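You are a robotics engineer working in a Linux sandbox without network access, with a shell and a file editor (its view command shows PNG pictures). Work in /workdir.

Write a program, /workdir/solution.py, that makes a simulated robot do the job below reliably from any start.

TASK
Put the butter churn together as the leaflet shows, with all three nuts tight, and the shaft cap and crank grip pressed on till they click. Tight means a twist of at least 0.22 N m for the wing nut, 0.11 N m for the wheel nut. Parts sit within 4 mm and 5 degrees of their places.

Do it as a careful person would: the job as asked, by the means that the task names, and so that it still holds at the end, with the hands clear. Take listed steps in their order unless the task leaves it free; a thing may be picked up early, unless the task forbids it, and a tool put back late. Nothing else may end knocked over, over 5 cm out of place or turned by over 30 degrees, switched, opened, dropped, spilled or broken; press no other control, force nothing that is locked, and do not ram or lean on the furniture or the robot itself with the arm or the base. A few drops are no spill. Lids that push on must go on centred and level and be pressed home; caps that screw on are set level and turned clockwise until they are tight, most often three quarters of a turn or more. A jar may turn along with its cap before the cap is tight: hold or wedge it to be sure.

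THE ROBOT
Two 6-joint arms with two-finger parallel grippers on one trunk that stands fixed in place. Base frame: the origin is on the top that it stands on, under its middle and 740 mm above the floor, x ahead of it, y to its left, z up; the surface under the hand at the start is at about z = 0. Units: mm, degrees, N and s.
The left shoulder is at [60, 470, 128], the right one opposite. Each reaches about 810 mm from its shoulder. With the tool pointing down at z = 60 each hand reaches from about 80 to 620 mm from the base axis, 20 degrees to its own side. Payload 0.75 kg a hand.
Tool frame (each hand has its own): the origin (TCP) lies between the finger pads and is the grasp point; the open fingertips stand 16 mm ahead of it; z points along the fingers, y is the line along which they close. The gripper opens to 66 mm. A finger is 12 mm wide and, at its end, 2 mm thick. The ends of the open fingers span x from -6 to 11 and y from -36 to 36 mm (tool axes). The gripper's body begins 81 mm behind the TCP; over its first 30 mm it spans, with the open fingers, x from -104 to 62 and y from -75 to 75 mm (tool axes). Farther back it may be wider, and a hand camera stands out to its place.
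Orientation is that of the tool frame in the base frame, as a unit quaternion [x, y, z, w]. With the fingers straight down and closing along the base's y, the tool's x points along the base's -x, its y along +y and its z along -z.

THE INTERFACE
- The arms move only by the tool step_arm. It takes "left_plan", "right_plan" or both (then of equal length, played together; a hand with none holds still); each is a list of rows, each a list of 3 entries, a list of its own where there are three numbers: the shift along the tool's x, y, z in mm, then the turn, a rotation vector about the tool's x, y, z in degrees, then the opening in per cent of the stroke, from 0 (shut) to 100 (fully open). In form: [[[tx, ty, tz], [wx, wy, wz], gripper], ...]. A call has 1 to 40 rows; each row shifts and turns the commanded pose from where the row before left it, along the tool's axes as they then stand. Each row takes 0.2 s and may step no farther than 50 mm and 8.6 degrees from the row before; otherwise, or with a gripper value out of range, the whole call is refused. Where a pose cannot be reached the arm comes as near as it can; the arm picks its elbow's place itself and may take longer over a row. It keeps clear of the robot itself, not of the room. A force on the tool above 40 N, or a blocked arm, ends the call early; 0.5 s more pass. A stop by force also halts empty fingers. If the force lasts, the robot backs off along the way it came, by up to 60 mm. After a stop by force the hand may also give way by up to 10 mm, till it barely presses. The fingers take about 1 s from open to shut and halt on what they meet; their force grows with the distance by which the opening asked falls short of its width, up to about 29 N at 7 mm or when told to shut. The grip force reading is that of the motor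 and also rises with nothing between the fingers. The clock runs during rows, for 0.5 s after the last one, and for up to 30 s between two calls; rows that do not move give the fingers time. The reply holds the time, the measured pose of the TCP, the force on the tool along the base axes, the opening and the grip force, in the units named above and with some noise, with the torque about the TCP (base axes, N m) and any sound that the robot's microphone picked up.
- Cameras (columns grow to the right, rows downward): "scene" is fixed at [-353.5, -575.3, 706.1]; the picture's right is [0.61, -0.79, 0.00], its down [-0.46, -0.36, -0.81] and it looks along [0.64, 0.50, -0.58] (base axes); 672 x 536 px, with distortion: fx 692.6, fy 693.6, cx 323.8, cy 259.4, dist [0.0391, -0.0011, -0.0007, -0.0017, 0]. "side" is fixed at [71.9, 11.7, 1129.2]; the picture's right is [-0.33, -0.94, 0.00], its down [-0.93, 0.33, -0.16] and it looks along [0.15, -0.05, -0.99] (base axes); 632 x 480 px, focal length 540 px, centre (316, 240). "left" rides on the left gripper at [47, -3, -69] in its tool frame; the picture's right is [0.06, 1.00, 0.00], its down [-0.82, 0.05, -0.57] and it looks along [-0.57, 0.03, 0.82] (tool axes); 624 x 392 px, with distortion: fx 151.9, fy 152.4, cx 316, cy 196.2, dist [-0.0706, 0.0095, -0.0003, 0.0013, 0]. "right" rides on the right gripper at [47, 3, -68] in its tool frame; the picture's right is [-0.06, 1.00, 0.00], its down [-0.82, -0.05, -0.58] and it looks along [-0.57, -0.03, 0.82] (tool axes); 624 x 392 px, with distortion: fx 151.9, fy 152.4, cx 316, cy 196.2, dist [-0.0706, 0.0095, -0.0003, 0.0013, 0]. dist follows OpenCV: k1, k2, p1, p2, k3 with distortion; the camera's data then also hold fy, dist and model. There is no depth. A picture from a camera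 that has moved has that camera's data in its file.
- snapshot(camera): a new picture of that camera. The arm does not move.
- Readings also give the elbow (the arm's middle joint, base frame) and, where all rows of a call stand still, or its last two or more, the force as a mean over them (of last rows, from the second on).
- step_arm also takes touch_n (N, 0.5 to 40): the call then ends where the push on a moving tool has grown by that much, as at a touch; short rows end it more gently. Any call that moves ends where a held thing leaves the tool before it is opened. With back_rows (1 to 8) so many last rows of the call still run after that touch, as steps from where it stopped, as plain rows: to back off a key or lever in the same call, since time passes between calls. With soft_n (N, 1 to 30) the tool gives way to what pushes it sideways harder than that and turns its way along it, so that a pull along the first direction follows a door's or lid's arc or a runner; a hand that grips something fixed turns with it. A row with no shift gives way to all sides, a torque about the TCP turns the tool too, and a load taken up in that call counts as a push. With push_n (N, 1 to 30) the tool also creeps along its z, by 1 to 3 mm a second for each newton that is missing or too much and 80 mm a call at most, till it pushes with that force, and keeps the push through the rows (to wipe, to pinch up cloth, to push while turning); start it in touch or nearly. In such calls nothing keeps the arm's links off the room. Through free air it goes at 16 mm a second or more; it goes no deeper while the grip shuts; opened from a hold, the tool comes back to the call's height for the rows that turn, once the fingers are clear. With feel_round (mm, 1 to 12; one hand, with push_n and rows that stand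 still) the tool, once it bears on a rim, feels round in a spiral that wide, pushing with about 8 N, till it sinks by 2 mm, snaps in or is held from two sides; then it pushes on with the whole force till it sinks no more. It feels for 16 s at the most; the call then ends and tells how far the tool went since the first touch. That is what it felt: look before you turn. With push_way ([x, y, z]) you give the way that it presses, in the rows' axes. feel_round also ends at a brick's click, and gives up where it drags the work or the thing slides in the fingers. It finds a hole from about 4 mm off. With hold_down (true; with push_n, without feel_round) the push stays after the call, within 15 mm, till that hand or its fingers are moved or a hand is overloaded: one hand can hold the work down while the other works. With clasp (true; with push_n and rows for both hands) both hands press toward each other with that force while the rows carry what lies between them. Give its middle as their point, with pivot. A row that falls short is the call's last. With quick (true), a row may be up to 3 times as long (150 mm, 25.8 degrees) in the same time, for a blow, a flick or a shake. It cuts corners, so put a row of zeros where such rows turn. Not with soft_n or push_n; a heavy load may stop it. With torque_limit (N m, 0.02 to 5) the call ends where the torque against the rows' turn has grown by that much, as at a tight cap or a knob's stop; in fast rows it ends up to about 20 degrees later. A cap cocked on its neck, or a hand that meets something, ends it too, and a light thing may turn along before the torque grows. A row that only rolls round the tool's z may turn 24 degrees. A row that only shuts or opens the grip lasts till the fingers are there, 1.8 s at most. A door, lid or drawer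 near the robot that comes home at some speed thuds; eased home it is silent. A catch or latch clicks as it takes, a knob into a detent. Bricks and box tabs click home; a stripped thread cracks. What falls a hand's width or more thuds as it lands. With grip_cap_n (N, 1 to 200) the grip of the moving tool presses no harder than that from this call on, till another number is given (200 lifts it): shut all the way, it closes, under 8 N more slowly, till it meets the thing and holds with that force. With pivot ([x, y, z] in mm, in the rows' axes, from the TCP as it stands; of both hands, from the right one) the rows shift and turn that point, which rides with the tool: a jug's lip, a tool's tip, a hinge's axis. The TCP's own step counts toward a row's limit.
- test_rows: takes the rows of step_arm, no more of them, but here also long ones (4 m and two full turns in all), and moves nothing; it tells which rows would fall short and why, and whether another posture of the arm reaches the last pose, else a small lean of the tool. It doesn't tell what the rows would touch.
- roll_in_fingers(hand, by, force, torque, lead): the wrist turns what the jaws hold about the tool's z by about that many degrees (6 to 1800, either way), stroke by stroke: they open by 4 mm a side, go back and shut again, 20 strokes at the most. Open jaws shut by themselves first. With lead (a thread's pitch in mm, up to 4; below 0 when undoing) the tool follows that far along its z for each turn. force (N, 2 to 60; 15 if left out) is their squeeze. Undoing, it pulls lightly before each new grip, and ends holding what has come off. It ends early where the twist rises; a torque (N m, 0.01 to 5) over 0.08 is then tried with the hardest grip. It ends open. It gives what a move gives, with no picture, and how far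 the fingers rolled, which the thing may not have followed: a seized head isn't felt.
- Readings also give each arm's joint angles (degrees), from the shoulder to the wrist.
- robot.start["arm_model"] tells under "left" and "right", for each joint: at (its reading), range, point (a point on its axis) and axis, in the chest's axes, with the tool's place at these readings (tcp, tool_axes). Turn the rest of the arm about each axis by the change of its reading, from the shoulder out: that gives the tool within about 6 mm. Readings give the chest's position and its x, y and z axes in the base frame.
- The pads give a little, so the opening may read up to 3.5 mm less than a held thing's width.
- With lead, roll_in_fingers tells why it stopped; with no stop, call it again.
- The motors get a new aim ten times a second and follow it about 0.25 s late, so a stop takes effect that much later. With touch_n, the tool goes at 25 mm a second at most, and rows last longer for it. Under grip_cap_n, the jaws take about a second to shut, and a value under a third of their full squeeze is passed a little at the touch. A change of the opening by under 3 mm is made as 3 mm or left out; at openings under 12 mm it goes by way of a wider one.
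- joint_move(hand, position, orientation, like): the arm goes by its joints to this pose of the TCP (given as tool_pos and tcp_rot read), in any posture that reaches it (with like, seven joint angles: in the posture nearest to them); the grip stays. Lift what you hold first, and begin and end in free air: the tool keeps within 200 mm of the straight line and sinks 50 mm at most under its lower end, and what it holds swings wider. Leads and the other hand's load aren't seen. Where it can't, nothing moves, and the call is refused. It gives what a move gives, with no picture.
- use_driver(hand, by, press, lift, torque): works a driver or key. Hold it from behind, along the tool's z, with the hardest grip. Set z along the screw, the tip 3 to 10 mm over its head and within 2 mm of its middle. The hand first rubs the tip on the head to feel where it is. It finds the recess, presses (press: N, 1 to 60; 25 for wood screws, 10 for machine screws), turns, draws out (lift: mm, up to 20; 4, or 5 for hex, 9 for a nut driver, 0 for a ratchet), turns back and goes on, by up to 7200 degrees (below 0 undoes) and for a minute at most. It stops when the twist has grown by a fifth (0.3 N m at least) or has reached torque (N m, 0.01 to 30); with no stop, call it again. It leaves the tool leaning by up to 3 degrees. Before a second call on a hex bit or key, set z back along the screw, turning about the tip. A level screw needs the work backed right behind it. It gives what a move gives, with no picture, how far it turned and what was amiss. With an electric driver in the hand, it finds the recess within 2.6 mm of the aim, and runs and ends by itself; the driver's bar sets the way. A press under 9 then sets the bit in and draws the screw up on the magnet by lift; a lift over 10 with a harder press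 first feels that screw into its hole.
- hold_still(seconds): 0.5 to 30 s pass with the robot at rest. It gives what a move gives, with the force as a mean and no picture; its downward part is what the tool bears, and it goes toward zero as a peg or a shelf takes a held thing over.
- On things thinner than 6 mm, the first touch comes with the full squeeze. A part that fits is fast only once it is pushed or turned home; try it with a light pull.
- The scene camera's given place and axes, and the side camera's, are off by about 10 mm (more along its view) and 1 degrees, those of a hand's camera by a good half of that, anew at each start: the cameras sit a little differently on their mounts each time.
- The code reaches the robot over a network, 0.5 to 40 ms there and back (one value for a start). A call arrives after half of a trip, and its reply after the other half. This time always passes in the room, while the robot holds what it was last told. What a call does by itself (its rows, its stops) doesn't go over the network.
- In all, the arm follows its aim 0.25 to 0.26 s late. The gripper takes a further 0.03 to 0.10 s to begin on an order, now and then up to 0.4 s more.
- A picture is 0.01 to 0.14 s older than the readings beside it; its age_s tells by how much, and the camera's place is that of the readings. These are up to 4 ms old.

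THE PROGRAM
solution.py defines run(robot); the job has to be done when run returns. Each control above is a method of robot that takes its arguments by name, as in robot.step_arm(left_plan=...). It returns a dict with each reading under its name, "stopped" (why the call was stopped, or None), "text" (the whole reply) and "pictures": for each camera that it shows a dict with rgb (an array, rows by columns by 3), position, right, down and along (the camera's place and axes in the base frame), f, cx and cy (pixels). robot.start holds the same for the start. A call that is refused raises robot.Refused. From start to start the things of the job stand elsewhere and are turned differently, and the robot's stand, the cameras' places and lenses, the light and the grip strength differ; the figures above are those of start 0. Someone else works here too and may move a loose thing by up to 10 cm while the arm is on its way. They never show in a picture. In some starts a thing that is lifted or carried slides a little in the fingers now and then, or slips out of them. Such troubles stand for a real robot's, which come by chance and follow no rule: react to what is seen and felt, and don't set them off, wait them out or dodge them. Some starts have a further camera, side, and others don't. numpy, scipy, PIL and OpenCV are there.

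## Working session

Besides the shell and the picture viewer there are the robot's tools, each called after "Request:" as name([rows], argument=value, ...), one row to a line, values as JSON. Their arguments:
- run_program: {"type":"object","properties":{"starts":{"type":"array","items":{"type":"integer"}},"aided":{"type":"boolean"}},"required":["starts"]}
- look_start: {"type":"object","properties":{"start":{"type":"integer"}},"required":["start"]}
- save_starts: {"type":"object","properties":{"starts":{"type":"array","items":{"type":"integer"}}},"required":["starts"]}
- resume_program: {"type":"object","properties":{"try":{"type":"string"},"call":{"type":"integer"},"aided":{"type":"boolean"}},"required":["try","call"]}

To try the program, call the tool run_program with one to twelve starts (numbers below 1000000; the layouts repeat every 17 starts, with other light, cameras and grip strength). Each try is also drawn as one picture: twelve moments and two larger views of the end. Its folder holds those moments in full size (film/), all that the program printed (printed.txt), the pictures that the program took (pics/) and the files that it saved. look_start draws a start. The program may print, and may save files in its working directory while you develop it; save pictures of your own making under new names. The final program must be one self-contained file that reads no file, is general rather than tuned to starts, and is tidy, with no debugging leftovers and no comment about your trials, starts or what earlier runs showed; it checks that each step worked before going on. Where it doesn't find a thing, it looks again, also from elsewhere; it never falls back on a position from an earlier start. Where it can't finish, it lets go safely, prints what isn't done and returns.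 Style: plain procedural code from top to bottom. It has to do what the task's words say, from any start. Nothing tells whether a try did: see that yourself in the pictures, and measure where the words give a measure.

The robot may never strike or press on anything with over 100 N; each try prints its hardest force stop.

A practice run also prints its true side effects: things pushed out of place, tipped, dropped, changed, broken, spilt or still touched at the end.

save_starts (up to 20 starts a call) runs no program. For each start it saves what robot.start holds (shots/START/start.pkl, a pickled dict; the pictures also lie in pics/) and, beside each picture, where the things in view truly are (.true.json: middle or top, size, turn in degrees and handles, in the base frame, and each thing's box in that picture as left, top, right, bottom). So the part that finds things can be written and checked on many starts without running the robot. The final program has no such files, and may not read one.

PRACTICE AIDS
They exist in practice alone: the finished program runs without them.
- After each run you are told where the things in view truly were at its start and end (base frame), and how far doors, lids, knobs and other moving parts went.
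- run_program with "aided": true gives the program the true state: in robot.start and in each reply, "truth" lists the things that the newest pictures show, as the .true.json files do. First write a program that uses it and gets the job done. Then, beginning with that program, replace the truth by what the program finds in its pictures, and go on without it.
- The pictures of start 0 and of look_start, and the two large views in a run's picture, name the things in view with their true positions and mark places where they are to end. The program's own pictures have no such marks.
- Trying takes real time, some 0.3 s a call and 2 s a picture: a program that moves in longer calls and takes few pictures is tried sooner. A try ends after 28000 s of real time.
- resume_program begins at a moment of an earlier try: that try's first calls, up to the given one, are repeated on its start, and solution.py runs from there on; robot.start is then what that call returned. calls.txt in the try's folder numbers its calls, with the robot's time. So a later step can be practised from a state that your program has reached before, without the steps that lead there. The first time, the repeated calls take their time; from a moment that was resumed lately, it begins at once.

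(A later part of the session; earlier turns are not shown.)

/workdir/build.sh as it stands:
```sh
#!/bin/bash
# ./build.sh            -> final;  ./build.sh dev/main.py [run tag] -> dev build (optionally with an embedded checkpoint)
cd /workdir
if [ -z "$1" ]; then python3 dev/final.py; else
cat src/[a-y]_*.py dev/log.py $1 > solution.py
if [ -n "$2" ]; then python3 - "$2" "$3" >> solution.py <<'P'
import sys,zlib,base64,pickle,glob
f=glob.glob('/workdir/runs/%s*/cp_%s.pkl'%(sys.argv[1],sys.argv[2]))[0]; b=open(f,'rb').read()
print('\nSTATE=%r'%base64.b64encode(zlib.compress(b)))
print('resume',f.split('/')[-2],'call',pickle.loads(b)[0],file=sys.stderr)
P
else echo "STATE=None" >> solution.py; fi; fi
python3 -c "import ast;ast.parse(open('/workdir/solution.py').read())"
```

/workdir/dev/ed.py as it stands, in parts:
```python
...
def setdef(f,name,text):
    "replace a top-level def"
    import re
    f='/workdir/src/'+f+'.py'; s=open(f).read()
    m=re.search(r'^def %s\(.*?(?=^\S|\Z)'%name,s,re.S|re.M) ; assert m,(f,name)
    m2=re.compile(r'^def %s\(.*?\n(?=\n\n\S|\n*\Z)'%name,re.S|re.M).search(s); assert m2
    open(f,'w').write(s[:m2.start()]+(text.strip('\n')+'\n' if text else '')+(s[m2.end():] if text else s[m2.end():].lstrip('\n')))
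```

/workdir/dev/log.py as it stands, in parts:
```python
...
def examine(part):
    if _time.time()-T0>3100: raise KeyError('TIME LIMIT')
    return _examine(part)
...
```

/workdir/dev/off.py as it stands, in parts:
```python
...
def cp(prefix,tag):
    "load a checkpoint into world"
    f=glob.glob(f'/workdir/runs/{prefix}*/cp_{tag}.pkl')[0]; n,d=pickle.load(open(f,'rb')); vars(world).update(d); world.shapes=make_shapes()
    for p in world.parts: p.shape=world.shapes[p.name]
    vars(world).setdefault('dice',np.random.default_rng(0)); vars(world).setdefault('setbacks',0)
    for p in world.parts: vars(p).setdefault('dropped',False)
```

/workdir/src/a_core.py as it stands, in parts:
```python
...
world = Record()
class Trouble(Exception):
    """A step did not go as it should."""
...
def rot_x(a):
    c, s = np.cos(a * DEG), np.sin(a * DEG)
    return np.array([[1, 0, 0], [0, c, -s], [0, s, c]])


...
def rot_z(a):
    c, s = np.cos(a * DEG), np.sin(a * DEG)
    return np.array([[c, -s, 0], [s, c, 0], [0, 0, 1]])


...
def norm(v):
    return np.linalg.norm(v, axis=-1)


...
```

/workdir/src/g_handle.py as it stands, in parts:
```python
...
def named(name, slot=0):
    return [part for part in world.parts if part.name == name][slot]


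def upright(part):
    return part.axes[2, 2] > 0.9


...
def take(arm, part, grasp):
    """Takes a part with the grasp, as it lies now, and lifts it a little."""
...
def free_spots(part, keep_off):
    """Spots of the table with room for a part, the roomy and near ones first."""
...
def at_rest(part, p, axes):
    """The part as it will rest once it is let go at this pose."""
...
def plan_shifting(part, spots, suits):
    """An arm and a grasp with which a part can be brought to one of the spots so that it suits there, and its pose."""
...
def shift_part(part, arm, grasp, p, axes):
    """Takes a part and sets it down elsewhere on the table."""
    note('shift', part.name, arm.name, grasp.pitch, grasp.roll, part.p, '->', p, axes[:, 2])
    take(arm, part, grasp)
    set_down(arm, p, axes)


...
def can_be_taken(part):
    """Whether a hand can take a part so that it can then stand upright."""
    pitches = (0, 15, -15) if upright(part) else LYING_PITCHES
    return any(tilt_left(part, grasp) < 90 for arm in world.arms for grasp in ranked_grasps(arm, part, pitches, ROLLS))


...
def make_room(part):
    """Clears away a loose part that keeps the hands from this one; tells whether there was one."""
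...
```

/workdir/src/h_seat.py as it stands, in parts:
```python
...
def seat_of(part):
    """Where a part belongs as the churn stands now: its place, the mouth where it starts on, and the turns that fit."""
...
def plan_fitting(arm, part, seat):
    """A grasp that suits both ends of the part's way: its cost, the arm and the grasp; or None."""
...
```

```bash
cd /workdir; cat src/h_seat.py src/m_steps.py src/z_main.py
```

```text
# ---------------------------------------------------------------- putting a part in its place

# Where each part belongs: the part that it sits on, its place in that one's axes (one for each of its kind), and how
# far above its place it first meets something.
PLACES = {
    "jar": ("base", [(0, 0, 10)], 5.5),
    "shaft": ("jar", [(0, 0, 7)], 24.5),
    "paddle": ("shaft", [(0, 0, 30), (0, 0, 60)], None),
    "seal": ("jar", [(0, 0, 101)], 11),
    "lid": ("base", [(0, 0, 125)], 23),
    "wing nut": ("lid", [(STUD, 0, 14), (-STUD, 0, 14)], 12),
    "cork": ("lid", [(0, CORK_HOLE, 2.5)], 11.5),
    "pinion": ("shaft", [(0, 0, 134)], None),
    "cap": ("shaft", [(0, 0, 151)], None),
    "spacer": ("lid", [(0, AXLE, 14)], 41),
    "wheel": ("lid", [(0, AXLE, 26)], 29),
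    "wheel nut": ("lid", [(0, AXLE, 47)], 12),
    "grip": ("wheel", [(CRANK, 0, 13)], 14),
}
SHAFT_LENGTH = 157.5
NUTS = ("wing nut", "wheel nut")
# The steps in degrees by which parts that fit only in certain turns are twisted where they stall.
TWISTS = {"lid": 0.8, "paddle": 3, "pinion": 3.5, "wheel": 2.3}
# How far beside the place that was seen each further try is aimed, in the part's axes.
NUDGES = 1.2 * np.array([[0, 0, 0], [0, 0, 0], [1, 0, 0], [-1, 0, 0], [0, 1, 0], [0, -1, 0]])


def lid_yaw():
    """The lid's turn on the studs that has its axle on the far side."""
    axes = named("base").axes
    return bearing(axes[:, 0]) + 180 * (axes[0, 1] < 0)


def seat_of(part):
    """Where a part belongs as the churn stands now: its place, the mouth where it starts on, and the turns that fit."""
    host, places, entry = PLACES[part.name]
    host, shaft = named(host), named("shaft")
    p = host.p + host.axes @ places[part.slot]
    mouth = shaft.p + SHAFT_LENGTH * shaft.axes[:, 2] if entry is None or part.name == "lid" else p + entry * UP
    if part.name == "lid":
        yaws = [lid_yaw(), lid_yaw() + 180]
    elif part.name in ("paddle", "pinion"):
        yaws = bearing(shaft.axes[:, 0]) + np.arange(0, 360, 90)
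    elif part.name == "wheel":
        pinion = named("pinion")
        line = bearing(p - pinion.p)
        tooth = wrap(bearing(pinion.axes[:, 0]) + 18 - line, 36)
        yaws = line - tooth * 10 / 32 + 11.25 * np.array([8, -8, 6, -6, 4, -4, 2, -2, 0])
    else:
        yaws = range(0, 360, 15)
    return Record(p=p, mouth=mouth, turns=[rot_z(yaw) for yaw in yaws])


def best_turn(arm, part, grasp, seat, balls):
    """The cost and the axes of the handiest turn in which a grasp can bring the part to its seat, or None."""
    lowest = at_height(seat.p, release_level(part, seat))
    rise = max(seat.mouth[2] + 15 - lowest[2], grasp.rise + 10, {"jar": 150, "shaft": 125, "seal": 80}.get(part.name, 0))
    costs = [strain_of_pose(arm, *holding_pose(grasp, lowest, axes), rise, grasp.opening, balls, 0.5) for axes in seat.turns]
    extra = 100 if part.name == "lid" else 1.5 if part.name == "wheel" else 0
    return min(((cost + extra * n, n, axes) for n, (cost, axes) in enumerate(zip(costs, seat.turns)) if cost is not None), default=None)


def release_level(part, seat):
    """The paddles slide the last of their way down the shaft by themselves."""
    return max(seat.p[2], 94) if part.name == "paddle" else seat.p[2]


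def plan_fitting(arm, part, seat):
    """A grasp that suits both ends of the part's way: its cost, the arm and the grasp; or None."""
    pitches = (0,) if part.name in NUTS else PITCHES + (40,) * (part.name == "shaft")
    balls, best = things(but=part), None
    for grasp in ranked_grasps(arm, part, pitches):
        if best and best[0] < grasp.cost + 2:
            break
        turn = best_turn(arm, part, grasp, seat, balls)
        if turn and (best is None or turn[0] + grasp.cost < best[0]):
            best = turn[0] + grasp.cost, arm, grasp
    return best


def fetch(part, seat):
    """Takes the part with the hand that can best put it on; first brings it within reach, or stands it up, if need be."""
    for _ in range(5):
        examine(part)
        if part.p[2] < 9 and not part.in_holder and not can_be_taken(part) and make_room(part):
            continue
        plans = [plan for arm in world.arms for plan in [upright(part) and plan_fitting(arm, part, seat)] if plan]
        if plans:
            _, arm, grasp = min(plans, key=lambda plan: plan[0])
            take(arm, part, grasp)
            return arm
        spots = free_spots(part, [np.array([np.r_[named("base").p, 110]])])
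        handy = [spot for spot in spots if norm((spot - world.worker.shoulder)[:2]) < 560]
        spots = sorted(spots, key=lambda spot: norm(spot - world.worker.shoulder))
        plan = (plan_shifting(part, handy, lambda rest: plan_fitting(world.worker, rest, seat) if upright(rest) else can_be_taken(rest))
                or plan_shifting(part, spots, lambda rest: stands_or_can(rest) and (not upright(part) or norm(rest.p - part.p) > 30))
                or plan_shifting(part, world.dice.permutation(spots), lambda rest: norm(rest.p - part.p) > 60))
        if not plan:
            break
        shift_part(part, *plan)
    raise Trouble("the %s cannot be taken" % part.name)


def gauge(view, parts):
    """How far a view shows fitted parts from where they are taken to be."""
    tracks = [track for part in parts for track in edge_tracks([view], part.shape, part.p, part.axes,
                                                               neighbours(part), part.p, np.eye(3))]
    total, stiffness = np.zeros(3), np.array([0.5, 0.5, 8.0])
    for reach in (3, 2, 2) if tracks else ():
        shifted = [(slopes, pixels + motion[:, :, :3] @ total, normals, motion) for slopes, pixels, normals, motion in tracks]
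        misfit, weight, change = edge_misfits(shifted, reach)
        a, step = change[:, :3], np.zeros(3)
        for _ in range(3):
            w = weight / (1 + ((misfit - a @ step) / 0.6) ** 2) / 1.5 ** 2
            step = np.linalg.solve(a.T @ (a * w[:, None]) + np.diag(stiffness), a.T @ (w * misfit) - total * stiffness)
        total += step
    return at_height(total, 0)


def landmarks(part):
    """The fitted parts by which a part is lined up with its mouth."""
    names = {"jar": ["base"], "shaft": ["jar"], "paddle": ["shaft"], "seal": ["jar", "base"], "lid": ["base", "seal"],
             "wing nut": ["lid", "base"], "pinion": ["lid", "shaft"], "cap": ["lid", "pinion", "shaft"],
             "wheel nut": ["lid", "wheel"], "grip": ["lid", "wheel"]}.get(part.name, ["lid"])
    return [named(name) for name in names]


def lower_to(arm, z):
    """Lowers the held part till its foot is at height z; tells whether it got there."""
    carry_along(arm)
    there = sink(arm, arm.p[2] - arm.held.p[2] + z)
    carry_along(arm)
    return there


def ease_down(arm, z, enough):
    """Lowers the held part toward height z, and twists it to and fro while it stalls above enough; tells whether it got past."""
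    part = arm.held
    lower_to(arm, z)
    for side in (1, 1, 1, -1, -1, -1, -1, -1, -1, 1, 1, 1) if part.name in TWISTS else ():
        if part.p[2] < enough:
            break
        shift(arm, np.zeros(3), side * TWISTS[part.name] * UP, part.p)
        lower_to(arm, z)
        note('  twist', side, part.p[2] - enough, arm.force)
    return part.p[2] < enough


def feel_for_mouth(arm):
    """Lets the held part feel round for the mouth that it stands on."""
    take_readings(world.robot.step_arm(**{arm.name + "_plan": [[[0, 0, 0], [0, 0, 0], 0]] * 3}, push_n=5, feel_round=3,
                                       push_way=(-arm.axes[2]).tolist()))
    arm.aim, arm.rows, arm.level = arm.q.copy(), np.inf, arm.p[2]
    note('felt', world.reply["stopped"])
    check_hold(arm)
    carry_along(arm)


def start_on(arm, part, seat, axes, mouth, guides, back=16):
    """Lines the held part up over a mouth by sight of some fitted parts, and lowers it till it has entered.

    Gives up at once, and tells so, if the part has slid in the fingers."""
    hover, depth = mouth + 5 * UP, 12 if part.name == "shaft" else 3
    entered = max(mouth[2] - depth, seat.p[2] + 1.5 + 1.5 * (part.name == "cap"))
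    holes = np.array([(0, 0, 0)] + (PLACES["wing nut"][1] if part.name == "lid" and back < 16 else []))
    for attempt, nudge in enumerate(NUDGES):
        settle(arm, *holding_pose(part, hover + 0.25 * back * UP, axes), 1.5, back=back, tries=2)
        view = look(arm)
        measure_hold(arm, view)
        if has_slid(part):
            move_to(arm, arm.p + 15 * UP)
            return False
        if part.name == "jar" and refit(Record(**vars(named("base")), stands_for=named("base")), [view], 1) < 0.2:
            raise Trouble("the base is not where it was")
        off = gauge(view, guides)
        miss = settle(arm, *holding_pose(part, hover + off + axes @ nudge, axes), 0.5, part.in_hand + holes @ part.in_hand_axes.T, back)
        note('gauge', off, 'miss', miss.ravel(), seen(part.name))
        if not ease_down(arm, max(mouth[2] - depth - 3, seat.p[2] - 3), entered) and attempt % 2 and part.shape.radius < 25:
            feel_for_mouth(arm)
        note('entered', part.p - mouth, arm.force)
        if part.p[2] < entered:
            return True
        relax(arm)
        move_to(arm, arm.p + 0.75 * back * UP)
    raise Trouble("the %s does not go on" % part.name)


def put_on(arm, part, seat):
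    """Brings the held part down into its place, as far as it will go; the hand keeps hold of it."""
    for slides in range(3):
        turn = best_turn(arm, part, part.grasp, seat, things(but=part))
        if turn is None:
            raise Trouble("the %s cannot be brought to its place" % part.name)
        axes = turn[2]
        if part.name in NUTS:
            axes = rot_z(joints_for(arm, *holding_pose(part, seat.p, axes))[5] + 150) @ axes
        travel(arm, *holding_pose(part, seat.mouth + 20 * UP, axes))
        if start_on(arm, part, seat, axes, seat.mouth, landmarks(part)):
            break
        if part.shape.radius < 25 and part.name != "shaft" or slides == 2:
            raise Trouble("the %s has slid in the fingers" % part.name)
    if part.name == "lid":
        studs = seat.p + PLACES["lid"][2] * UP
        ease_down(arm, studs[2] + 7, studs[2] + 9)
        if not start_on(arm, part, seat, axes, studs, [named("base")], 8):
            raise Trouble("the lid has slid in the fingers")
    if part.name not in NUTS:
        level = release_level(part, seat)
        ease_down(arm, level - 3, level + 2.5)
    ease_off(arm, 4)
    note('down', part.p - seat.p, arm.force)


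# ---------------------------------------------------------------- the steps of the leaflet

ORDER = ("jar", "shaft", "paddle", "paddle", "seal", "lid", "wing nut", "wing nut", "cork", "pinion", "cap", "spacer",
         "wheel", "wheel nut", "grip")
URGES = {"cap": 2, "grip": 4, "wheel": 3, "wing nut": 9, "wheel nut": 9}
PUSHES = {"cork": 22, "cap": 35, "grip": 42}


def follow_shaft(views):
    """Brings the shaft's lean and turn up to date. The lid holds it upright; a paddle shows its turn best."""
    shaft, lid, paddle = named("shaft"), named("lid"), named("paddle")
    if lid.fitted:
        shaft.p, yaw = at_height(lid.p, shaft.p[2]), bearing(shaft.axes[:, 0])
        _, axes, support = fit(views, world.shapes["shaft's top"], shaft.p, rot_z(yaw), [0.6, 0.6, 0, 0, 0, 40])
        turn = wrap(bearing(axes[:, 0]) - yaw, 90) * (support > 0.25)
        shaft.axes = rot_z(yaw + (turn if abs(turn) > 14 else 0.4 * turn))
    else:
        shaft.p, shaft.axes, support = fit(views, shaft.shape, shaft.p, shaft.axes,
                                           [0.7, 0.7, 0, 0.7, 0.7, 2 if paddle.fitted else 30], neighbours(shaft))
    note('shaft', shaft.p - named("base").p, shaft.axes[:, 2], bearing(shaft.axes[:, 0]), '%.2f' % support, seen('shaft'))


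def move_churn(host, p, axes):
    """Takes all that is on the churn along to a new pose of its base or lid."""
    turn, pivot = axes @ host.axes.T, host.p
    for part in world.parts:
        if part.fitted or part.p[2] > 15 and norm((part.p - pivot)[:2]) < 100:
            part.p, part.axes = p + turn @ (part.p - pivot), turn @ part.axes


def find_churn(host):
    """Looks for the churn from high above, in many places and turns round those that it had."""
    if not named("jar").fitted:
        return place_base()
    views = look_round(world.worker, at_height(host.p, 130), 220, (72, 60), (-50, 50))
    starts = [host.p + polar(22 * ring, a) for ring in range(4) for a in np.linspace(0, 360, 6 * ring + 1)[:max(6 * ring, 1)]]
    p, axes, support = max((fit(views, host.shape, start, rot_z(turn) @ host.axes, [8, 8, 0, 0, 0, 8])
                            for start in starts for turn in range(-44, 45, 22)), key=lambda fitted: fitted[2])
    note('find churn', p - host.p, rot_vector(axes @ host.axes.T)[2], support)
    if support > 0.25:
        move_churn(host, p, axes)


def look_at_churn(part):
    """Looks at the churn round a part's place and brings the poses of all fitted parts up to date; gives the views."""
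    base, shaft, lid, pinion, wheel = (named(name) for name in ("base", "shaft", "lid", "pinion", "wheel"))
    arm = world.worker
    make_way(arm)
    if part.name == "jar":
        views = look_round(arm, base.p + 60 * UP, 200, (52, 65), (-45, 45))
    else:
        target = at_height((base.p + seat_of(part).p) / 2, 160 if lid.fitted else 130)
        views = look_round(arm, target, 105 if lid.fitted else 120, (32, 45), (-70, 0, 70))
    host = lid if lid.fitted else base
    support, p, axes = 0, host.p, host.axes
    for spread in (3, 10):
        if support < 0.4:
            fitted = fit(views, host.shape, host.p, host.axes, [spread, spread, 0, 0, 0, 2 * spread], neighbours(host))
            p, axes, support = fitted if fitted[2] > support else (p, axes, support)
    note('churn', host.name, len(views), p - host.p, rot_vector(axes @ host.axes.T)[2], '%.2f' % support)
    if support < 0.3:
        find_churn(host)
        raise Trouble("the churn is not where it was")
    move_churn(host, p, axes)
    if shaft.fitted and norm((pinion.p - base.p)[:2]) > 30:
        follow_shaft(views)
    if pinion.fitted and not wheel.fitted:
        _, pinion.axes, support = fit(views, pinion.shape, pinion.p, pinion.axes, [0.7, 0.7, 0, 0, 0, 14], neighbours(pinion))
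        note('pinion', bearing(pinion.axes[:, 0]), '%.2f' % support, seen('pinion'))
    if wheel.fitted and norm((named("grip").p - base.p)[:2]) > 90:
        _, wheel.axes, support = fit(views, wheel.shape, wheel.p, wheel.axes, [0.7, 0.7, 0, 0, 0, 5], neighbours(wheel))
        find_pin(wheel, views)
        note('wheel', bearing(wheel.axes[:, 0]), '%.2f' % support, seen('wheel'))
    return views


def is_seated(part):
    """Looks at a part that was let go on the churn; tells whether it sits in its place, and keeps its pose if not."""
    let_go_at = part.p[2]
    views = look_at_churn(part)
    seat = seat_of(part)
    shape = world.shapes["wheel nut from afar"] if part.name == "wheel nut" else part.shape
    yaw, above = bearing(part.axes[:, 0]), max(let_go_at - seat.p[2], 6)
    turn = {"lid": 2, "wheel": 6, "paddle": 14, "pinion": 14, "shaft": 30, "wing nut": 45}.get(part.name, 0)
    others = neighbours(Record(p=seat.p, stands_for=part))
    aside = 3.5 if part.name == "grip" else 1.5
    home = fit(views, shape, seat.p, rot_z(yaw), [aside, aside, 0.7, 1, 1, turn], others)
    high = fit(views, shape, seat.p + (above / 2 + 2) * UP, rot_z(yaw), [aside + 0.5, aside + 0.5, above / 3, 4, 4, turn], others)
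    part.p, part.axes, support = high if high[2] > home[2] + 0.04 else home
    if part.name == "grip" and is_seen(part, support):  # pressing turns the wheel
        named("wheel").axes = rot_z(bearing(part.p - named("wheel").p))
        seat = seat_of(part)
    off, tilt = part.p - seat.p, np.arccos(min(part.axes[2, 2], 1)) / DEG
    note('seated?', part.name, 'home', home[0] - seat.p, '%.2f' % home[2], 'high', high[0] - seat.p, '%.2f' % high[2], 'tilt %.1f' % tilt, seen(part.name))
    part.found = is_seen(part, support)
    if not part.found:
        part.p, part.dropped = at_height(seat.p, let_go_at), True
        return False
    seated = norm(off[:2]) < 3.5 and off[2] < 2.2 and tilt < 4
    if seated:
        part.p = at_height(part.p, seat.p[2])
    if seated and part.name != "shaft":
        part.axes = rot_z(bearing(part.axes[:, 0]))
    if seated and part.name == "paddle":
        shaft = named("shaft")
        shaft.axes = rot_z(wrap(bearing(part.axes[:, 0]) - bearing(shaft.axes[:, 0]), 90)) @ shaft.axes
    return seated


def tighten(nut, arm=None):
    arm, world.churn_seen = arm or reach_for_nut(nut), False
    tight = screw(arm, nut, 360 * (nut.p[2] - nut.floor + 3) / THREADS[nut.name][0])
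    leave_nut(arm, nut)
    lid, p = named("lid"), nut.p
    move_churn(lid, lid.p + at_height(p - seat_of(nut).p, 0), lid.axes)
    nut.p = p
    if not tight:
        raise Trouble("the %s does not become tight" % nut.name)


def tighten_first_nut():
    if not world.churn_seen:
        look_at_churn(named("wing nut"))
    tighten(named("wing nut"))


def screw_on(arm, nut, seat):
    """Screws a nut down that is held on its thread. The first wing nut stops short, so that it does not lever the lid up."""
    nut.p, nut.axes, nut.floor = at_height(nut.p, min(nut.p[2], seat.p[2] + 7)), rot_z(bearing(nut.axes[:, 0])), seat.p[2]
    if arm and not has_caught(arm, nut) and world.setbacks < 4:
        raise Trouble("the %s has not caught its thread" % nut.name)
    arm = arm or reach_for_nut(nut)
    arm.held = None
    if nut.name == "wing nut" and nut.slot == 0:
        screw(arm, nut, 360 * max(nut.p[2] - nut.floor - 0.4, 0.5) / THREADS[nut.name][0])
        leave_nut(arm, nut)
    else:
        tighten(nut, arm)


def is_started(part, seat):
    """Whether a part is on its stud, axle or shaft, or in its hole, already."""
    return part.found and upright(part) and norm((part.p - seat.p)[:2]) < 4 and seat.p[2] - 3 < part.p[2] < seat.mouth[2] + 1


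def fit_part(part):
    """One try at a step of the leaflet. A part that is half way on is urged on a few times, and then taken off again."""
    arm = next((arm for arm in world.arms if arm.held is part), None)
    if not part.found and norm((part.p - named("base").p)[:2]) < 130 and part.p[2] > 15:
        is_seated(part)
    elif not (world.churn_seen or arm):
        look_at_churn(part)
    seat, world.churn_seen = seat_of(part), False
    if arm or not is_started(part, seat):
        arm, part.urged, part.clicks = arm or fetch(part, seat), 0, world.clicks
        put_on(arm, part, seat)
        if part.name not in NUTS:
            let_go(arm)
    elif part.urged < URGES.get(part.name, 1) or part.name in ("cap", "grip") and world.clicks > part.clicks:
        part.urged += 1
    else:
        fetch(part, seat)
        raise Trouble("the %s has to be put on anew" % part.name)
    if part.name in NUTS:
        screw_on(arm, part, seat)
    elif part.name in PUSHES:
        part.p, part.axes = at_height(part.p, max(part.p[2], seat.p[2])), np.eye(3)
        press(part, PUSHES[part.name] if world.clicks == part.clicks else 24)
    elif part.name == "wheel" and not arm:
        rock_wheel(part)
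    if not is_seated(part):
        raise Trouble("the %s does not sit in its place" % part.name)
    if part.name in ("cap", "grip") and world.clicks == part.clicks:
        raise Trouble("the %s has not clicked" % part.name)
    part.fitted = world.churn_seen = True


def empty_hands():
    """Sets down what a hand still holds, but for the shaft, which cannot stand; lifts fingers that have shut on nothing."""
    for arm in world.arms:
        if arm.held and arm.held.name != "shaft":
            put_back(arm)
        elif arm.grip == 0 and not arm.held:
            follow(arm, raised(arm, arm.q, arm.p[2] + 40), 10)
            arm.grip = 20


def keep_trying(action, *arguments):
    """Does a step, and starts it again from where things are when something goes amiss."""
    lost = 0
    for world.setbacks in range(12):
        try:
            empty_hands()
            return action(*arguments)
        except (Trouble, world.robot.Refused) as trouble:
            note('TROUBLE', trouble)
            lost += isinstance(trouble, Missing)
            if world.setbacks == 11 or lost == 2:
                raise
            print("Trying again:", trouble)


def make_parts():
    world.shapes, world.worker, world.churn_seen, world.leaflet_balls = make_shapes(), None, False, np.zeros((0, 4))
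    world.parts = [Record(name=name, slot=slot, shape=world.shapes[name], p=np.zeros(3), axes=np.eye(3), found=False,
                          fitted=False, dropped=False, looked_at=[], urged=0, clicks=0, in_holder=name == "shaft")
                   for name in list(COLOURS) + ["shaft"] for slot in range(max(ORDER.count(name), 1))]


def prepare():
    place_base()
    clear_round_churn()
    named("base").fitted = True


def steps():
    """The job as a list of what is to be done: its name, the function and its arguments."""
    todo = [("finding the parts", survey), ("placing the base", prepare)]
    for n, name in enumerate(ORDER):
        part = named(name, ORDER[:n].count(name))
        todo.append(("the " + name, fit_part, part))
        if name == "wing nut" and part.slot == 1:
            todo.append(("tightening the first wing nut", tighten_first_nut))
    return todo


def clear_hands():
    """Sets down whatever is still held, the shaft in its holder, and takes both hands away."""
    for arm in world.arms:
        try:
            if arm.held is named("shaft"):
                set_down(arm, named("holder").p + 20 * UP, rot_z(bearing(arm.held.axes[:, 0])))
            empty_hands()
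            park(arm)
        except (Trouble, world.robot.Refused) as trouble:
            print("The %s hand is not parked: %s" % (arm.name, trouble))


def run(robot):
    set_up(robot)
    make_parts()
    todo = steps()
    try:
        while todo:
            keep_trying(*todo[0][1:])
            del todo[0]
        print("The churn is put together.")
    except Exception as trouble:
        print("Giving up:", trouble)
        print("Not done:", ", ".join(name for name, *_ in todo))
    clear_hands()
```

```bash
cd /workdir; cat src/i_screw.py; cat dev/t61.py; cat dev/m30.py; cat dev/log.py
```

```text
# ---------------------------------------------------------------- screwing and pressing

# For each nut: the thread's pitch, and the twist in N m, beyond the wrist's own friction, at which it is left.
THREADS = {"wing nut": (1.25, 0.45), "wheel nut": (1.0, 0.2)}


def wind(arm, nut, angle, pitch, pace, **options):
    """Takes the hand clockwise round the nut's axis, pace degrees a row, sinking by pitch a turn; gives the angle made."""
    count, roll = int(abs(angle) / pace) + 1, arm.q[5]
    joints = np.array([joints_for(arm, *holding_pose(nut.grasp, sunk(nut, pitch * a / 360), rot_z(-a) @ nut.axes))
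                       for a in np.linspace(0, angle, count + 1)])
    joints[:, 5] = np.unwrap(joints[:, 5], period=360)
    stopped = drive(arm, arm.aim + joints[1:] - joints[0], still=1, **options)
    return arm.q[5] - roll, stopped


def sunk(nut, by):
    return at_height(nut.p, max(nut.p[2] - by, nut.floor))


def turn_nut(arm, nut, angle, pace, **options):
    pitch = THREADS[nut.name][0]
    made, stopped = wind(arm, nut, angle, pitch, pace, **options)
    nut.p, nut.axes = sunk(nut, pitch * made / 360), rot_z(-made) @ nut.axes
    return made, stopped


def holds_nut(arm, nut):
    return nut.grasp.width - 6 < arm.opening < nut.grasp.width + 3


def close_on_nut(arm, nut):
    """Lines the open fingers up with a nut on its thread, by sight, and shuts them on it."""
    for _ in range(3):
        p, axes, support = fit([look(arm)], nut.shape, nut.p, nut.axes, [2, 2, 0.2, 0, 0, nut.shape.period / 2])
        note('  off', (nut.p - arm.p) @ arm.axes - nut.grasp.in_hand, p - nut.p, rot_vector(axes @ nut.axes.T)[2])
        if is_seen(nut, support):
            past_stop = arm.q[5] - rot_vector(axes @ nut.axes.T)[2] < -160
            nut.p, nut.axes = at_height(p, max(p[2], nut.floor)), rot_z(-nut.shape.period * past_stop) @ axes
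        edge_up(arm, *holding_pose(nut.grasp, nut.p, nut.axes))
        set_fingers(arm, 0)
        note('afresh', arm.opening, '%.1f' % arm.q[5], (nut.p - arm.p) @ arm.axes, '%.2f' % support, nut.p, seen(nut.name))
        if holds_nut(arm, nut):
            return
        set_fingers(arm, 2 * nut.shape.radius + 7)
    leave_nut(arm, nut)
    nut.found = nut.fitted
    raise Trouble("the %s is not on its thread" % nut.name)


def grip_afresh(arm, nut):
    relax(arm)
    set_fingers(arm, 2 * nut.shape.radius + 7)
    arm.rows = np.inf
    reset_aim(arm)
    back = (arm.q[5] + 150) // nut.shape.period * nut.shape.period
    wind(arm, nut, -back, 0, 7)
    nut.axes = rot_z(back) @ nut.axes
    close_on_nut(arm, nut)


def twist(arm):
    return world.reply[arm.name + "_moment"][2]


def screw(arm, nut, most):
    """Turns a nut on by so many degrees at most, in small steps once it drags; tells whether it has become tight."""
    tight = THREADS[nut.name][1]
    total, idle, dragging = 0, [0.14], 0
    while total < most - 10:
        if arm.q[5] > (160 if dragging else 110) or not holds_nut(arm, nut):
            grip_afresh(arm, nut)
        if dragging:
            total += max(turn_nut(arm, nut, 4, 4)[0], 1)
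            dragging = 15 if twist(arm) > np.median(idle) + 0.1 else dragging - 1
            note('  ', twist(arm), arm.opening)
            if twist(arm) > np.median(idle) + tight and holds_nut(arm, nut):
                return True
            continue
        pace = 7 if nut.p[2] > nut.floor + 2 else 4.8
        made, stopped = turn_nut(arm, nut, min(150 - arm.q[5], most - total), pace, torque_limit=0.5 * tight)
        total += max(made, 10)
        note('stroke %.0f' % total, bool(stopped), twist(arm))
        if stopped or twist(arm) > np.median(idle) + 0.1:
            dragging = 15
        else:
            idle.append(twist(arm))
    return False


def has_caught(arm, nut):
    """Gives a nut that is held on its thread its first turn, and tries it with a light pull."""
    turn_nut(arm, nut, 150 - arm.q[5], 7, torque_limit=0.5 * THREADS[nut.name][1])
    relax(arm)
    z = arm.p[2]
    shift(arm, 9 * UP, still=1)
    note('pull test', arm.p[2] - z, arm.force)
    caught = arm.p[2] < z + 3.5
    shift(arm, -9 * UP, still=1)
    return caught


def reach_for_nut(nut):
    """Shuts the fingers of a hand on a nut that is on its thread; gives the arm."""
    choices = [(arm is not world.worker, joints_for(arm, grasp.p, grasp.axes)[5], arm, grasp)
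               for arm in world.arms for grasp in ranked_grasps(arm, nut, [0])]
    if not choices:
        raise Trouble("the %s cannot be reached" % nut.name)
    _, _, arm, nut.grasp = min(choices, key=lambda choice: choice[:2])
    make_way(arm)
    set_fingers(arm, 2 * nut.shape.radius + 7)
    travel(arm, nut.grasp.p + 30 * UP, nut.grasp.axes)
    move_to(arm, nut.grasp.p, nut.grasp.axes, 8)
    close_on_nut(arm, nut)
    return arm


def leave_nut(arm, nut):
    relax(arm)
    set_fingers(arm, 2 * nut.shape.radius + 7)
    move_to(arm, arm.p + 40 * UP)


def poise(at, opening, yaws):
    """The handiest arm and pose with the fingertips at a point of the churn."""
    balls = things()
    poses = [(arm, at - axes @ [PAD, 0, 16], axes, pitch) for arm in world.arms for pitch in (0, 10, 20) for yaw in yaws
             for axes in [facing(yaw, pitch)]]
    costs = [strain_of_pose(arm, p + 14 * UP, axes, 14, opening, balls, -5) for arm, p, axes, _ in poses]
    costs = [(cost + 2 * pitch + 20 * (arm is not world.worker) + 0.1 * norm(rot_vector(axes @ arm.axes.T)), n)
             for n, (cost, (arm, _, axes, pitch)) in enumerate(zip(costs, poses)) if cost is not None]
    if not costs:
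        raise Trouble("the top of the churn cannot be reached")
    arm, p, axes, _ = poses[min(costs)[1]]
    make_way(arm)
    set_fingers(arm, opening)
    travel(arm, p + 22 * UP, axes)
    return arm, p, axes


def press(part, force):
    """Presses down on a part's top with the shut fingertips, harder and harder up to a force, till it clicks."""
    top, clicks = part.p + part.axes[:, 2] * (part.shape.height - 10), world.clicks
    arm, p, axes = poise(top, 0, range(0, 360, 15))
    settle(arm, p + 7 * UP, axes, 0.8, back=10, tries=4)
    shift(arm, -8 * UP)
    for _ in range(force // 2):
        more = strain(arm, -np.clip(0.7 * (force - norm(arm.force)), -3, 4) * UP, top)
        if world.clicks > clicks or arm.p[2] < p[2] - 12 or drive(arm, [arm.aim + more], still=2):
            break
        note('press', arm.p - p, arm.force, world.clicks)
    relax(arm)
    move_to(arm, p + 25 * UP, axes, 8)


def rock_wheel(wheel):
    """Nudges the crank pin to and fro, so that the wheel's teeth drop in between the pinion's."""
    pin = wheel.p + wheel.axes @ [CRANK, 0, 19]
    out = bearing(pin - wheel.p)
    arm, p, axes = poise(pin, 14, (out, out + 180))
    settle(arm, p + 14 * UP, axes, 1.0, back=10, tries=3)
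    shift(arm, p - arm.p)
    for side in (1, -1, 0):
        move_to(arm, p + polar(13 * side, out + 90), axes, 1.5)
    move_to(arm, p + 25 * UP, axes, 8)
exec(open('/workdir/dev/off.py').read())
for run,tag,name in (('046_start54','s17','grip'),('046_start52','s8','wing nut')):
    cp(run,tag); part=named(name); seat=seat_of(part); t=time.time()
    if name=='wing nut': part.p=np.array([220,-60,7.6]); part.axes=rot_z(-170)@rot_x(90)
    print(part.p,part.axes[:,2],can_be_taken(part))
    spots = free_spots(part, [np.array([np.r_[named("base").p, 110]])])
    handy = [spot for spot in spots if norm((spot - world.worker.shoulder)[:2]) < 560]
    plan=plan_shifting(part, handy, lambda rest: plan_fitting(world.worker, rest, seat) if upright(rest) else can_be_taken(rest))
    print(plan and (plan[0].name,plan[1].pitch,plan[2],plan[3][:,2]),time.time()-t)
d=loadrun('046_start51'); errs=[a.errors for a in world.arms]
e=[e for e in d['fits'] if e['call']==1498 and e['name']=='lid'][0]
views=[unpack(d,v) for v in e['views']]; host=Record(shape=world.shapes['lid'],p=e['p0'],axes=e['axes0']); t=time.time()
starts = [host.p + polar(22 * ring, a) for ring in range(4) for a in np.linspace(0, 360, 6 * ring + 1)[:max(6 * ring, 1)]]
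R=sorted((fit(views, host.shape, start, rot_z(turn) @ host.axes, [8, 8, 0, 0, 0, 8]) for start in starts for turn in range(-44, 45, 22)), key=lambda fitted: -fitted[2])
for p,a,s in R[:6]: print(p-host.p,rot_vector(a@host.axes.T)[2],s)
print(time.time()-t)
STOP=99
def run(robot):
    first=0
    if STATE: restore(robot); first=world.step
    else: set_up(Spy(robot)); make_parts()
    try:
        for k,(name,*job) in list(enumerate(steps()))[first:STOP]:
            world.step=k
            if k>first: checkpoint('s%d'%k)
            note('=====',k,name,'clock %.0f cpu %.0f'%(world.reply['clock'],_time.process_time()))
            keep_trying(*job)
            if k==0: note([(p.name,p.p,p.found) for p in world.parts])
        world.step=k+1; checkpoint('s%d'%(k+1))
        for arm in world.arms: park(arm)
        print('DONE clock %.0f cpu %.0f real %.0f'%(world.reply['clock'],_time.process_time(),_time.time()-T0))
    except Exception as e:
        note(traceback.format_exc()); print('FAILED',k,name,repr(e)[:200])
    finally: dump()
import pickle,time as _time,zlib,base64,traceback
LOG=[]; CALLS=[0]; SNAPS=[0]; T0=_time.time()
np.set_printoptions(precision=2,suppress=True,linewidth=200)
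class Spy:
    def __init__(s,r): s.r=r; s.start=r.start; s.Refused=r.Refused
    def __getattr__(s,n):
        f=getattr(s.r,n)
        def g(**k):
            CALLS[0]+=1; SNAPS[0]+=n=='snapshot'; return f(**k)
        return g
def keep(tag,**k):
    k['tag']=tag; k['call']=CALLS[0]; k['reply']={a:b for a,b in world.reply.items() if a!='pictures'}; LOG.append(k)
def packview(v):
    d={a:(b.name if a=='arm' else b) for a,b in vars(v).items() if a in('arm','q','matrix','dist','opening')}
    d['snap']=getattr(v,'snap',None); d['errors']=v.arm.errors.copy(); return d
def keepview(tag,v,**k): keep(tag,view=packview(v),errors=v.arm.errors.copy(),**k)
def dump(): pickle.dump(dict(log=LOG,snaps=SNAPS[0],arms=[{k:v for k,v in vars(a).items() if k!='held'} for a in world.arms]),open('log.pkl','wb'))
def checkpoint(tag):
    shapes=[(p,p.shape) for p in world.parts]
    for p in world.parts: p.shape=None
    d={k:v for k,v in vars(world).items() if k not in('robot','shapes','views')}; d['reply']={a:b for a,b in world.reply.items() if a!='pictures'}
    pickle.dump((CALLS[0],d),open('cp_%s.pkl'%tag,'wb'))
    for p,s in shapes: p.shape=s
    note('[cp %s call %d clock %.0f real %.0f]'%(tag,CALLS[0],world.reply['clock'],_time.time()-T0))
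def restore(robot):
    CALLS[0],d=pickle.loads(zlib.decompress(base64.b64decode(STATE))); vars(world).update(d); world.robot=Spy(robot)
    world.shapes=make_shapes(); world.views=[]
    for p in world.parts: p.shape=world.shapes[p.name]
NAMES={'churn base':'base','churn jar':'jar','churn shaft':'shaft','churn paddle':'paddle','seal ring':'seal','churn lid':'lid','small pinion':'pinion','spacer bush':'spacer','crank wheel':'wheel','cork stopper':'cork','wing nut':'wing nut','shaft cap':'cap','wheel nut':'wheel nut','crank grip':'grip'}
def truth(name=None):
    out=[]
    for c in ('side',):
        try: out+=[t for t in world.robot.snapshot(camera=c).get('truth') or [] if t not in out]
        except Exception: pass
    return [(NAMES.get(t['name']),t['centre'],t['yaw'],t['tilt'],t['foot_top_z']) for t in out if name is None or NAMES.get(t['name'])==name]
def truth_parts():
    world.shapes=make_shapes(); world.parts=[]
    for t in world.robot.start['truth']:
        if t['name'] not in NAMES: continue
        n=NAMES[t['name']]; c=np.array(t['centre'],float); A=rot_z(t['yaw']); p=at_height(c,4 if n=='shaft' else 0)
        if n=='wing nut': A=A@rot_x(90); p=c-A@[0,0,10]
        if n=='grip': A=A@rot_z(180)@rot_y(86); p=c-A@[0,0,24]
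        if n=='lid': p=p-A@[0,3.5,0]
        world.parts.append(Record(name=n,found=True,p=p,axes=A,shape=world.shapes[n]))
        if n=='shaft': world.parts.append(Record(name='holder',found=True,p=at_height(p,0),axes=np.eye(3),shape=world.shapes['holder']))
    x0=[p for p in world.parts if p.name=='shaft'][0].p[0]+110
    world.leaflet_balls=np.vstack([rod((x0+0.5*z+10,-220,z),(x0+0.5*z+10,280,z),20) for z in range(0,301,25)])
def P(name,k=0): return [p for p in world.parts if p.name==name][k]
def dev_calibrate():
    L,R=world.arms; rng=np.random.default_rng(0); V=[]
    park=lambda a:travel(a,at_height(a.shoulder+polar(250,0),260),facing(0))
    for a in world.arms: reset_aim(a)
    park(R)
    for a in world.arms:
        s=1 if a is L else -1
        for k in range(16):
            for _ in range(200):
                az=-s*rng.uniform(-5,75); p=at_height(a.shoulder+polar(rng.uniform(260,520),az),rng.uniform(130,260))
                ax=rot_z(az)@rot_x(rng.uniform(-20,20)*(k%3==0))@rot_z(-az)@facing(az*.5+rng.uniform(-90,90),rng.uniform(-15,15)*(k%2))
                if within_reach(a,p,ax) and clearance(a,joints_for(a,p,ax),obstacles(a))>35: break
            travel(a,p,ax); v=look(a); find_table(v); V.append(v); keepview('cal',v,aim=a.aim)
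        park(a)
    print(calibrate(V,((16,1),(10,2),(4,4))),L.errors,R.errors)

_look=look
TRUTH={}
def look(arm):
    r=world.robot.snapshot(camera=arm.name); v=make_view(arm,r["pictures"][arm.name]); v.snap=SNAPS[0]
    new={}
    for t in r.get('truth') or []: new.setdefault(NAMES.get(t['name']),[]).append(t)
    for k,ts in new.items(): TRUTH[k]=(SNAPS[0],ts)
    return v
def seen(name):
    if name not in TRUTH: return '<no truth>'
    n,ts=TRUTH[name]; out=[]; b=TRUTH.get('base',(0,[None]))[1][0]
    for t in ts:
        c=np.array(t['centre'],float); rel=b and name!='base' and t['foot_top_z'][0]>8
        if rel: c=(c-b['centre'])@rot_z(b['yaw'])
        out.append('%s(%.0f,%.0f) z%s y%s t%s'%('rel' if rel else 'at',c[0],c[1],t['foot_top_z'][0],t['yaw'],t['tilt']))
    return '<%s%s>'%('; '.join(out),'' if n==SNAPS[0] else ' old%d'%(SNAPS[0]-n))
_find_parts=find_parts
def find_parts(views,wanted):
    for v in views: keepview('find',v)
    return _find_parts(views,wanted)
_fit=fit
def fit(views,shape,p,axes,spread,others=(),pivot=None,basis=np.eye(3),search=True):
    r=_fit(views,shape,p,axes,spread,others,pivot,basis,search)
    LOG.append(dict(tag='fit',call=CALLS[0],name=[k for k,s in world.shapes.items() if s is shape][0],views=[packview(v) for v in views],p0=p,axes0=axes,spread=spread,pivot=pivot,basis=basis,others=[(o.name,o.p,o.axes) for o in others],out=r))
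    if VERBOSE: print('   fit#%d %s n%d'%(sum(e['tag']=='fit' for e in LOG)-1,LOG[-1]['name'],len(views)),r[0],'d',r[0]-p,rot_vector(r[1]@axes.T),'s %.2f'%r[2])
    return r
VERBOSE=False
NOTES=open('notes.txt','w')
def note(*a): print('%d|%d'%(CALLS[0],SNAPS[0]),*[round(float(x),2) if isinstance(x,(float,np.floating)) else x for x in a],file=NOTES,flush=True)
def M(arm): return np.array(world.reply[arm.name+'_moment'])
def heard(): return [l for l in world.reply['text'].split('\n') if any(w in l.lower() for w in('sound','hear','click','crack','microph'))]
_restore=restore
def restore(robot):
    _restore(robot)
    vars(world).setdefault('dice',np.random.default_rng(0)); vars(world).setdefault('setbacks',0)
    for a in world.arms: vars(a).setdefault('rows',np.inf)
    if not hasattr(world.arms[0],'level'):
        for a in world.arms: a.settled=(np.zeros(6),np.zeros(6))
    for p in world.parts:
        for k,v in dict(urged=0,clicks=0,dropped=False).items(): vars(p).setdefault(k,v)
_take_readings=take_readings
def take_readings(reply):
    _take_readings(reply)
    for l in reply['text'].split('\n'):
        if l.startswith('heard'): note('HEARD',l)

_examine=examine
def examine(part):
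    if _time.time()-T0>3100: raise KeyError('TIME LIMIT')
    return _examine(part)
_look_at_churn=look_at_churn
def look_at_churn(part):
    if _time.time()-T0>3300: raise KeyError('TIME LIMIT')
    return _look_at_churn(part)
```

```bash
cd /workdir; cat > /tmp/e.py <<'E'
exec(open('dev/ed.py').read())
setdef('h_seat','fetch','''def plan_bringing(part, seat):
    """A plan for setting a part down nearer to being fitted: upright and handy if it can be, else at least elsewhere."""
    spots = free_spots(part, [np.array([np.r_[named("base").p, 110]])])
    handy = [spot for spot in spots if norm((spot - world.worker.shoulder)[:2]) < 560]
    away = [spot for spot in sorted(spots, key=lambda spot: norm(spot - world.worker.shoulder)) if norm(spot - part.p) > 50]
    return (plan_shifting(part, handy, lambda rest: upright(rest) and plan_fitting(world.worker, rest, seat))
            or plan_shifting(part, away, upright) or plan_shifting(part, away, can_be_taken)
            or plan_shifting(part, world.dice.permutation(away), lambda rest: True))


def fetch(part, seat):
    """Takes the part with the hand that can best put it on; first brings it within reach, or stands it up, if need be."""
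    for _ in range(5):
        examine(part)
        if part.p[2] < 9 and not part.in_holder and not can_be_taken(part) and make_room(part):
            continue
        plans = [plan for arm in world.arms for plan in [upright(part) and plan_fitting(arm, part, seat)] if plan]
        if plans:
            _, arm, grasp = min(plans, key=lambda plan: plan[0])
            take(arm, part, grasp)
            return arm
        plan = plan_bringing(part, seat)
        if not plan:
            break
        shift_part(part, *plan)
    raise Trouble("the %s cannot be taken" % part.name)
''')
E
cat dev/ed.py; python3 /tmp/e.py; ./build.sh dev/m30.py; cat > dev/t62.py <<'E'
exec(open('/workdir/dev/off.py').read())
for run,tag,name in (('046_start54','s17','grip'),('046_start52','s8','wing nut')):
    cp(run,tag); part=named(name); seat=seat_of(part); t=time.time()
    if name=='wing nut': part.p=np.array([220,-60,7.6]); part.axes=rot_z(-170)@rot_x(90)
    print(part.p,part.axes[:,2],can_be_taken(part),world.worker.name)
    plan=plan_bringing(part,seat)
    print(plan and (plan[0].name,plan[1].pitch,plan[2],plan[3][:,2]),time.time()-t)
    if plan:
        r=at_rest(part,plan[2],plan[3]); part.p,part.axes=r.p,r.axes; t=time.time()
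        if not upright(part):
            plan=plan_bringing(part,seat)
            print('  then',plan and (plan[0].name,plan[1].pitch,plan[2],plan[3][:,2]),time.time()-t)
E
python3 dev/t62.py
```

```text
def sub(f,a,b):
    f='/workdir/src/'+f+'.py'; s=open(f).read(); assert s.count(a)==1,(f,s.count(a),a); open(f,'w').write(s.replace(a,b))
def setdef(f,name,text):
    "replace a top-level def"
    import re
    f='/workdir/src/'+f+'.py'; s=open(f).read()
    m=re.search(r'^def %s\(.*?(?=^\S|\Z)'%name,s,re.S|re.M) ; assert m,(f,name)
    m2=re.compile(r'^def %s\(.*?\n(?=\n\n\S|\n*\Z)'%name,re.S|re.M).search(s); assert m2
    open(f,'w').write(s[:m2.start()]+(text.strip('\n')+'\n' if text else '')+(s[m2.end():] if text else s[m2.end():].lstrip('\n')))
[ 78.48 222.33   7.5 ] [0.09 0.99 0.07] False left
('left', 0, array([300. , 480. ,   7.5]), array([-0.57,  0.82,  0.07])) 13.200043678283691
  then ('left', -30, array([300., 480.,   0.]), array([0., 0., 1.])) 0.1969926357269287
[220.  -60.    7.6] [-0.17  0.98  0.  ] True left
('right', -39, array([ 80.  , 220.  ,   0.66]), array([0.  , 0.09, 1.  ])) 27.905876398086548
```

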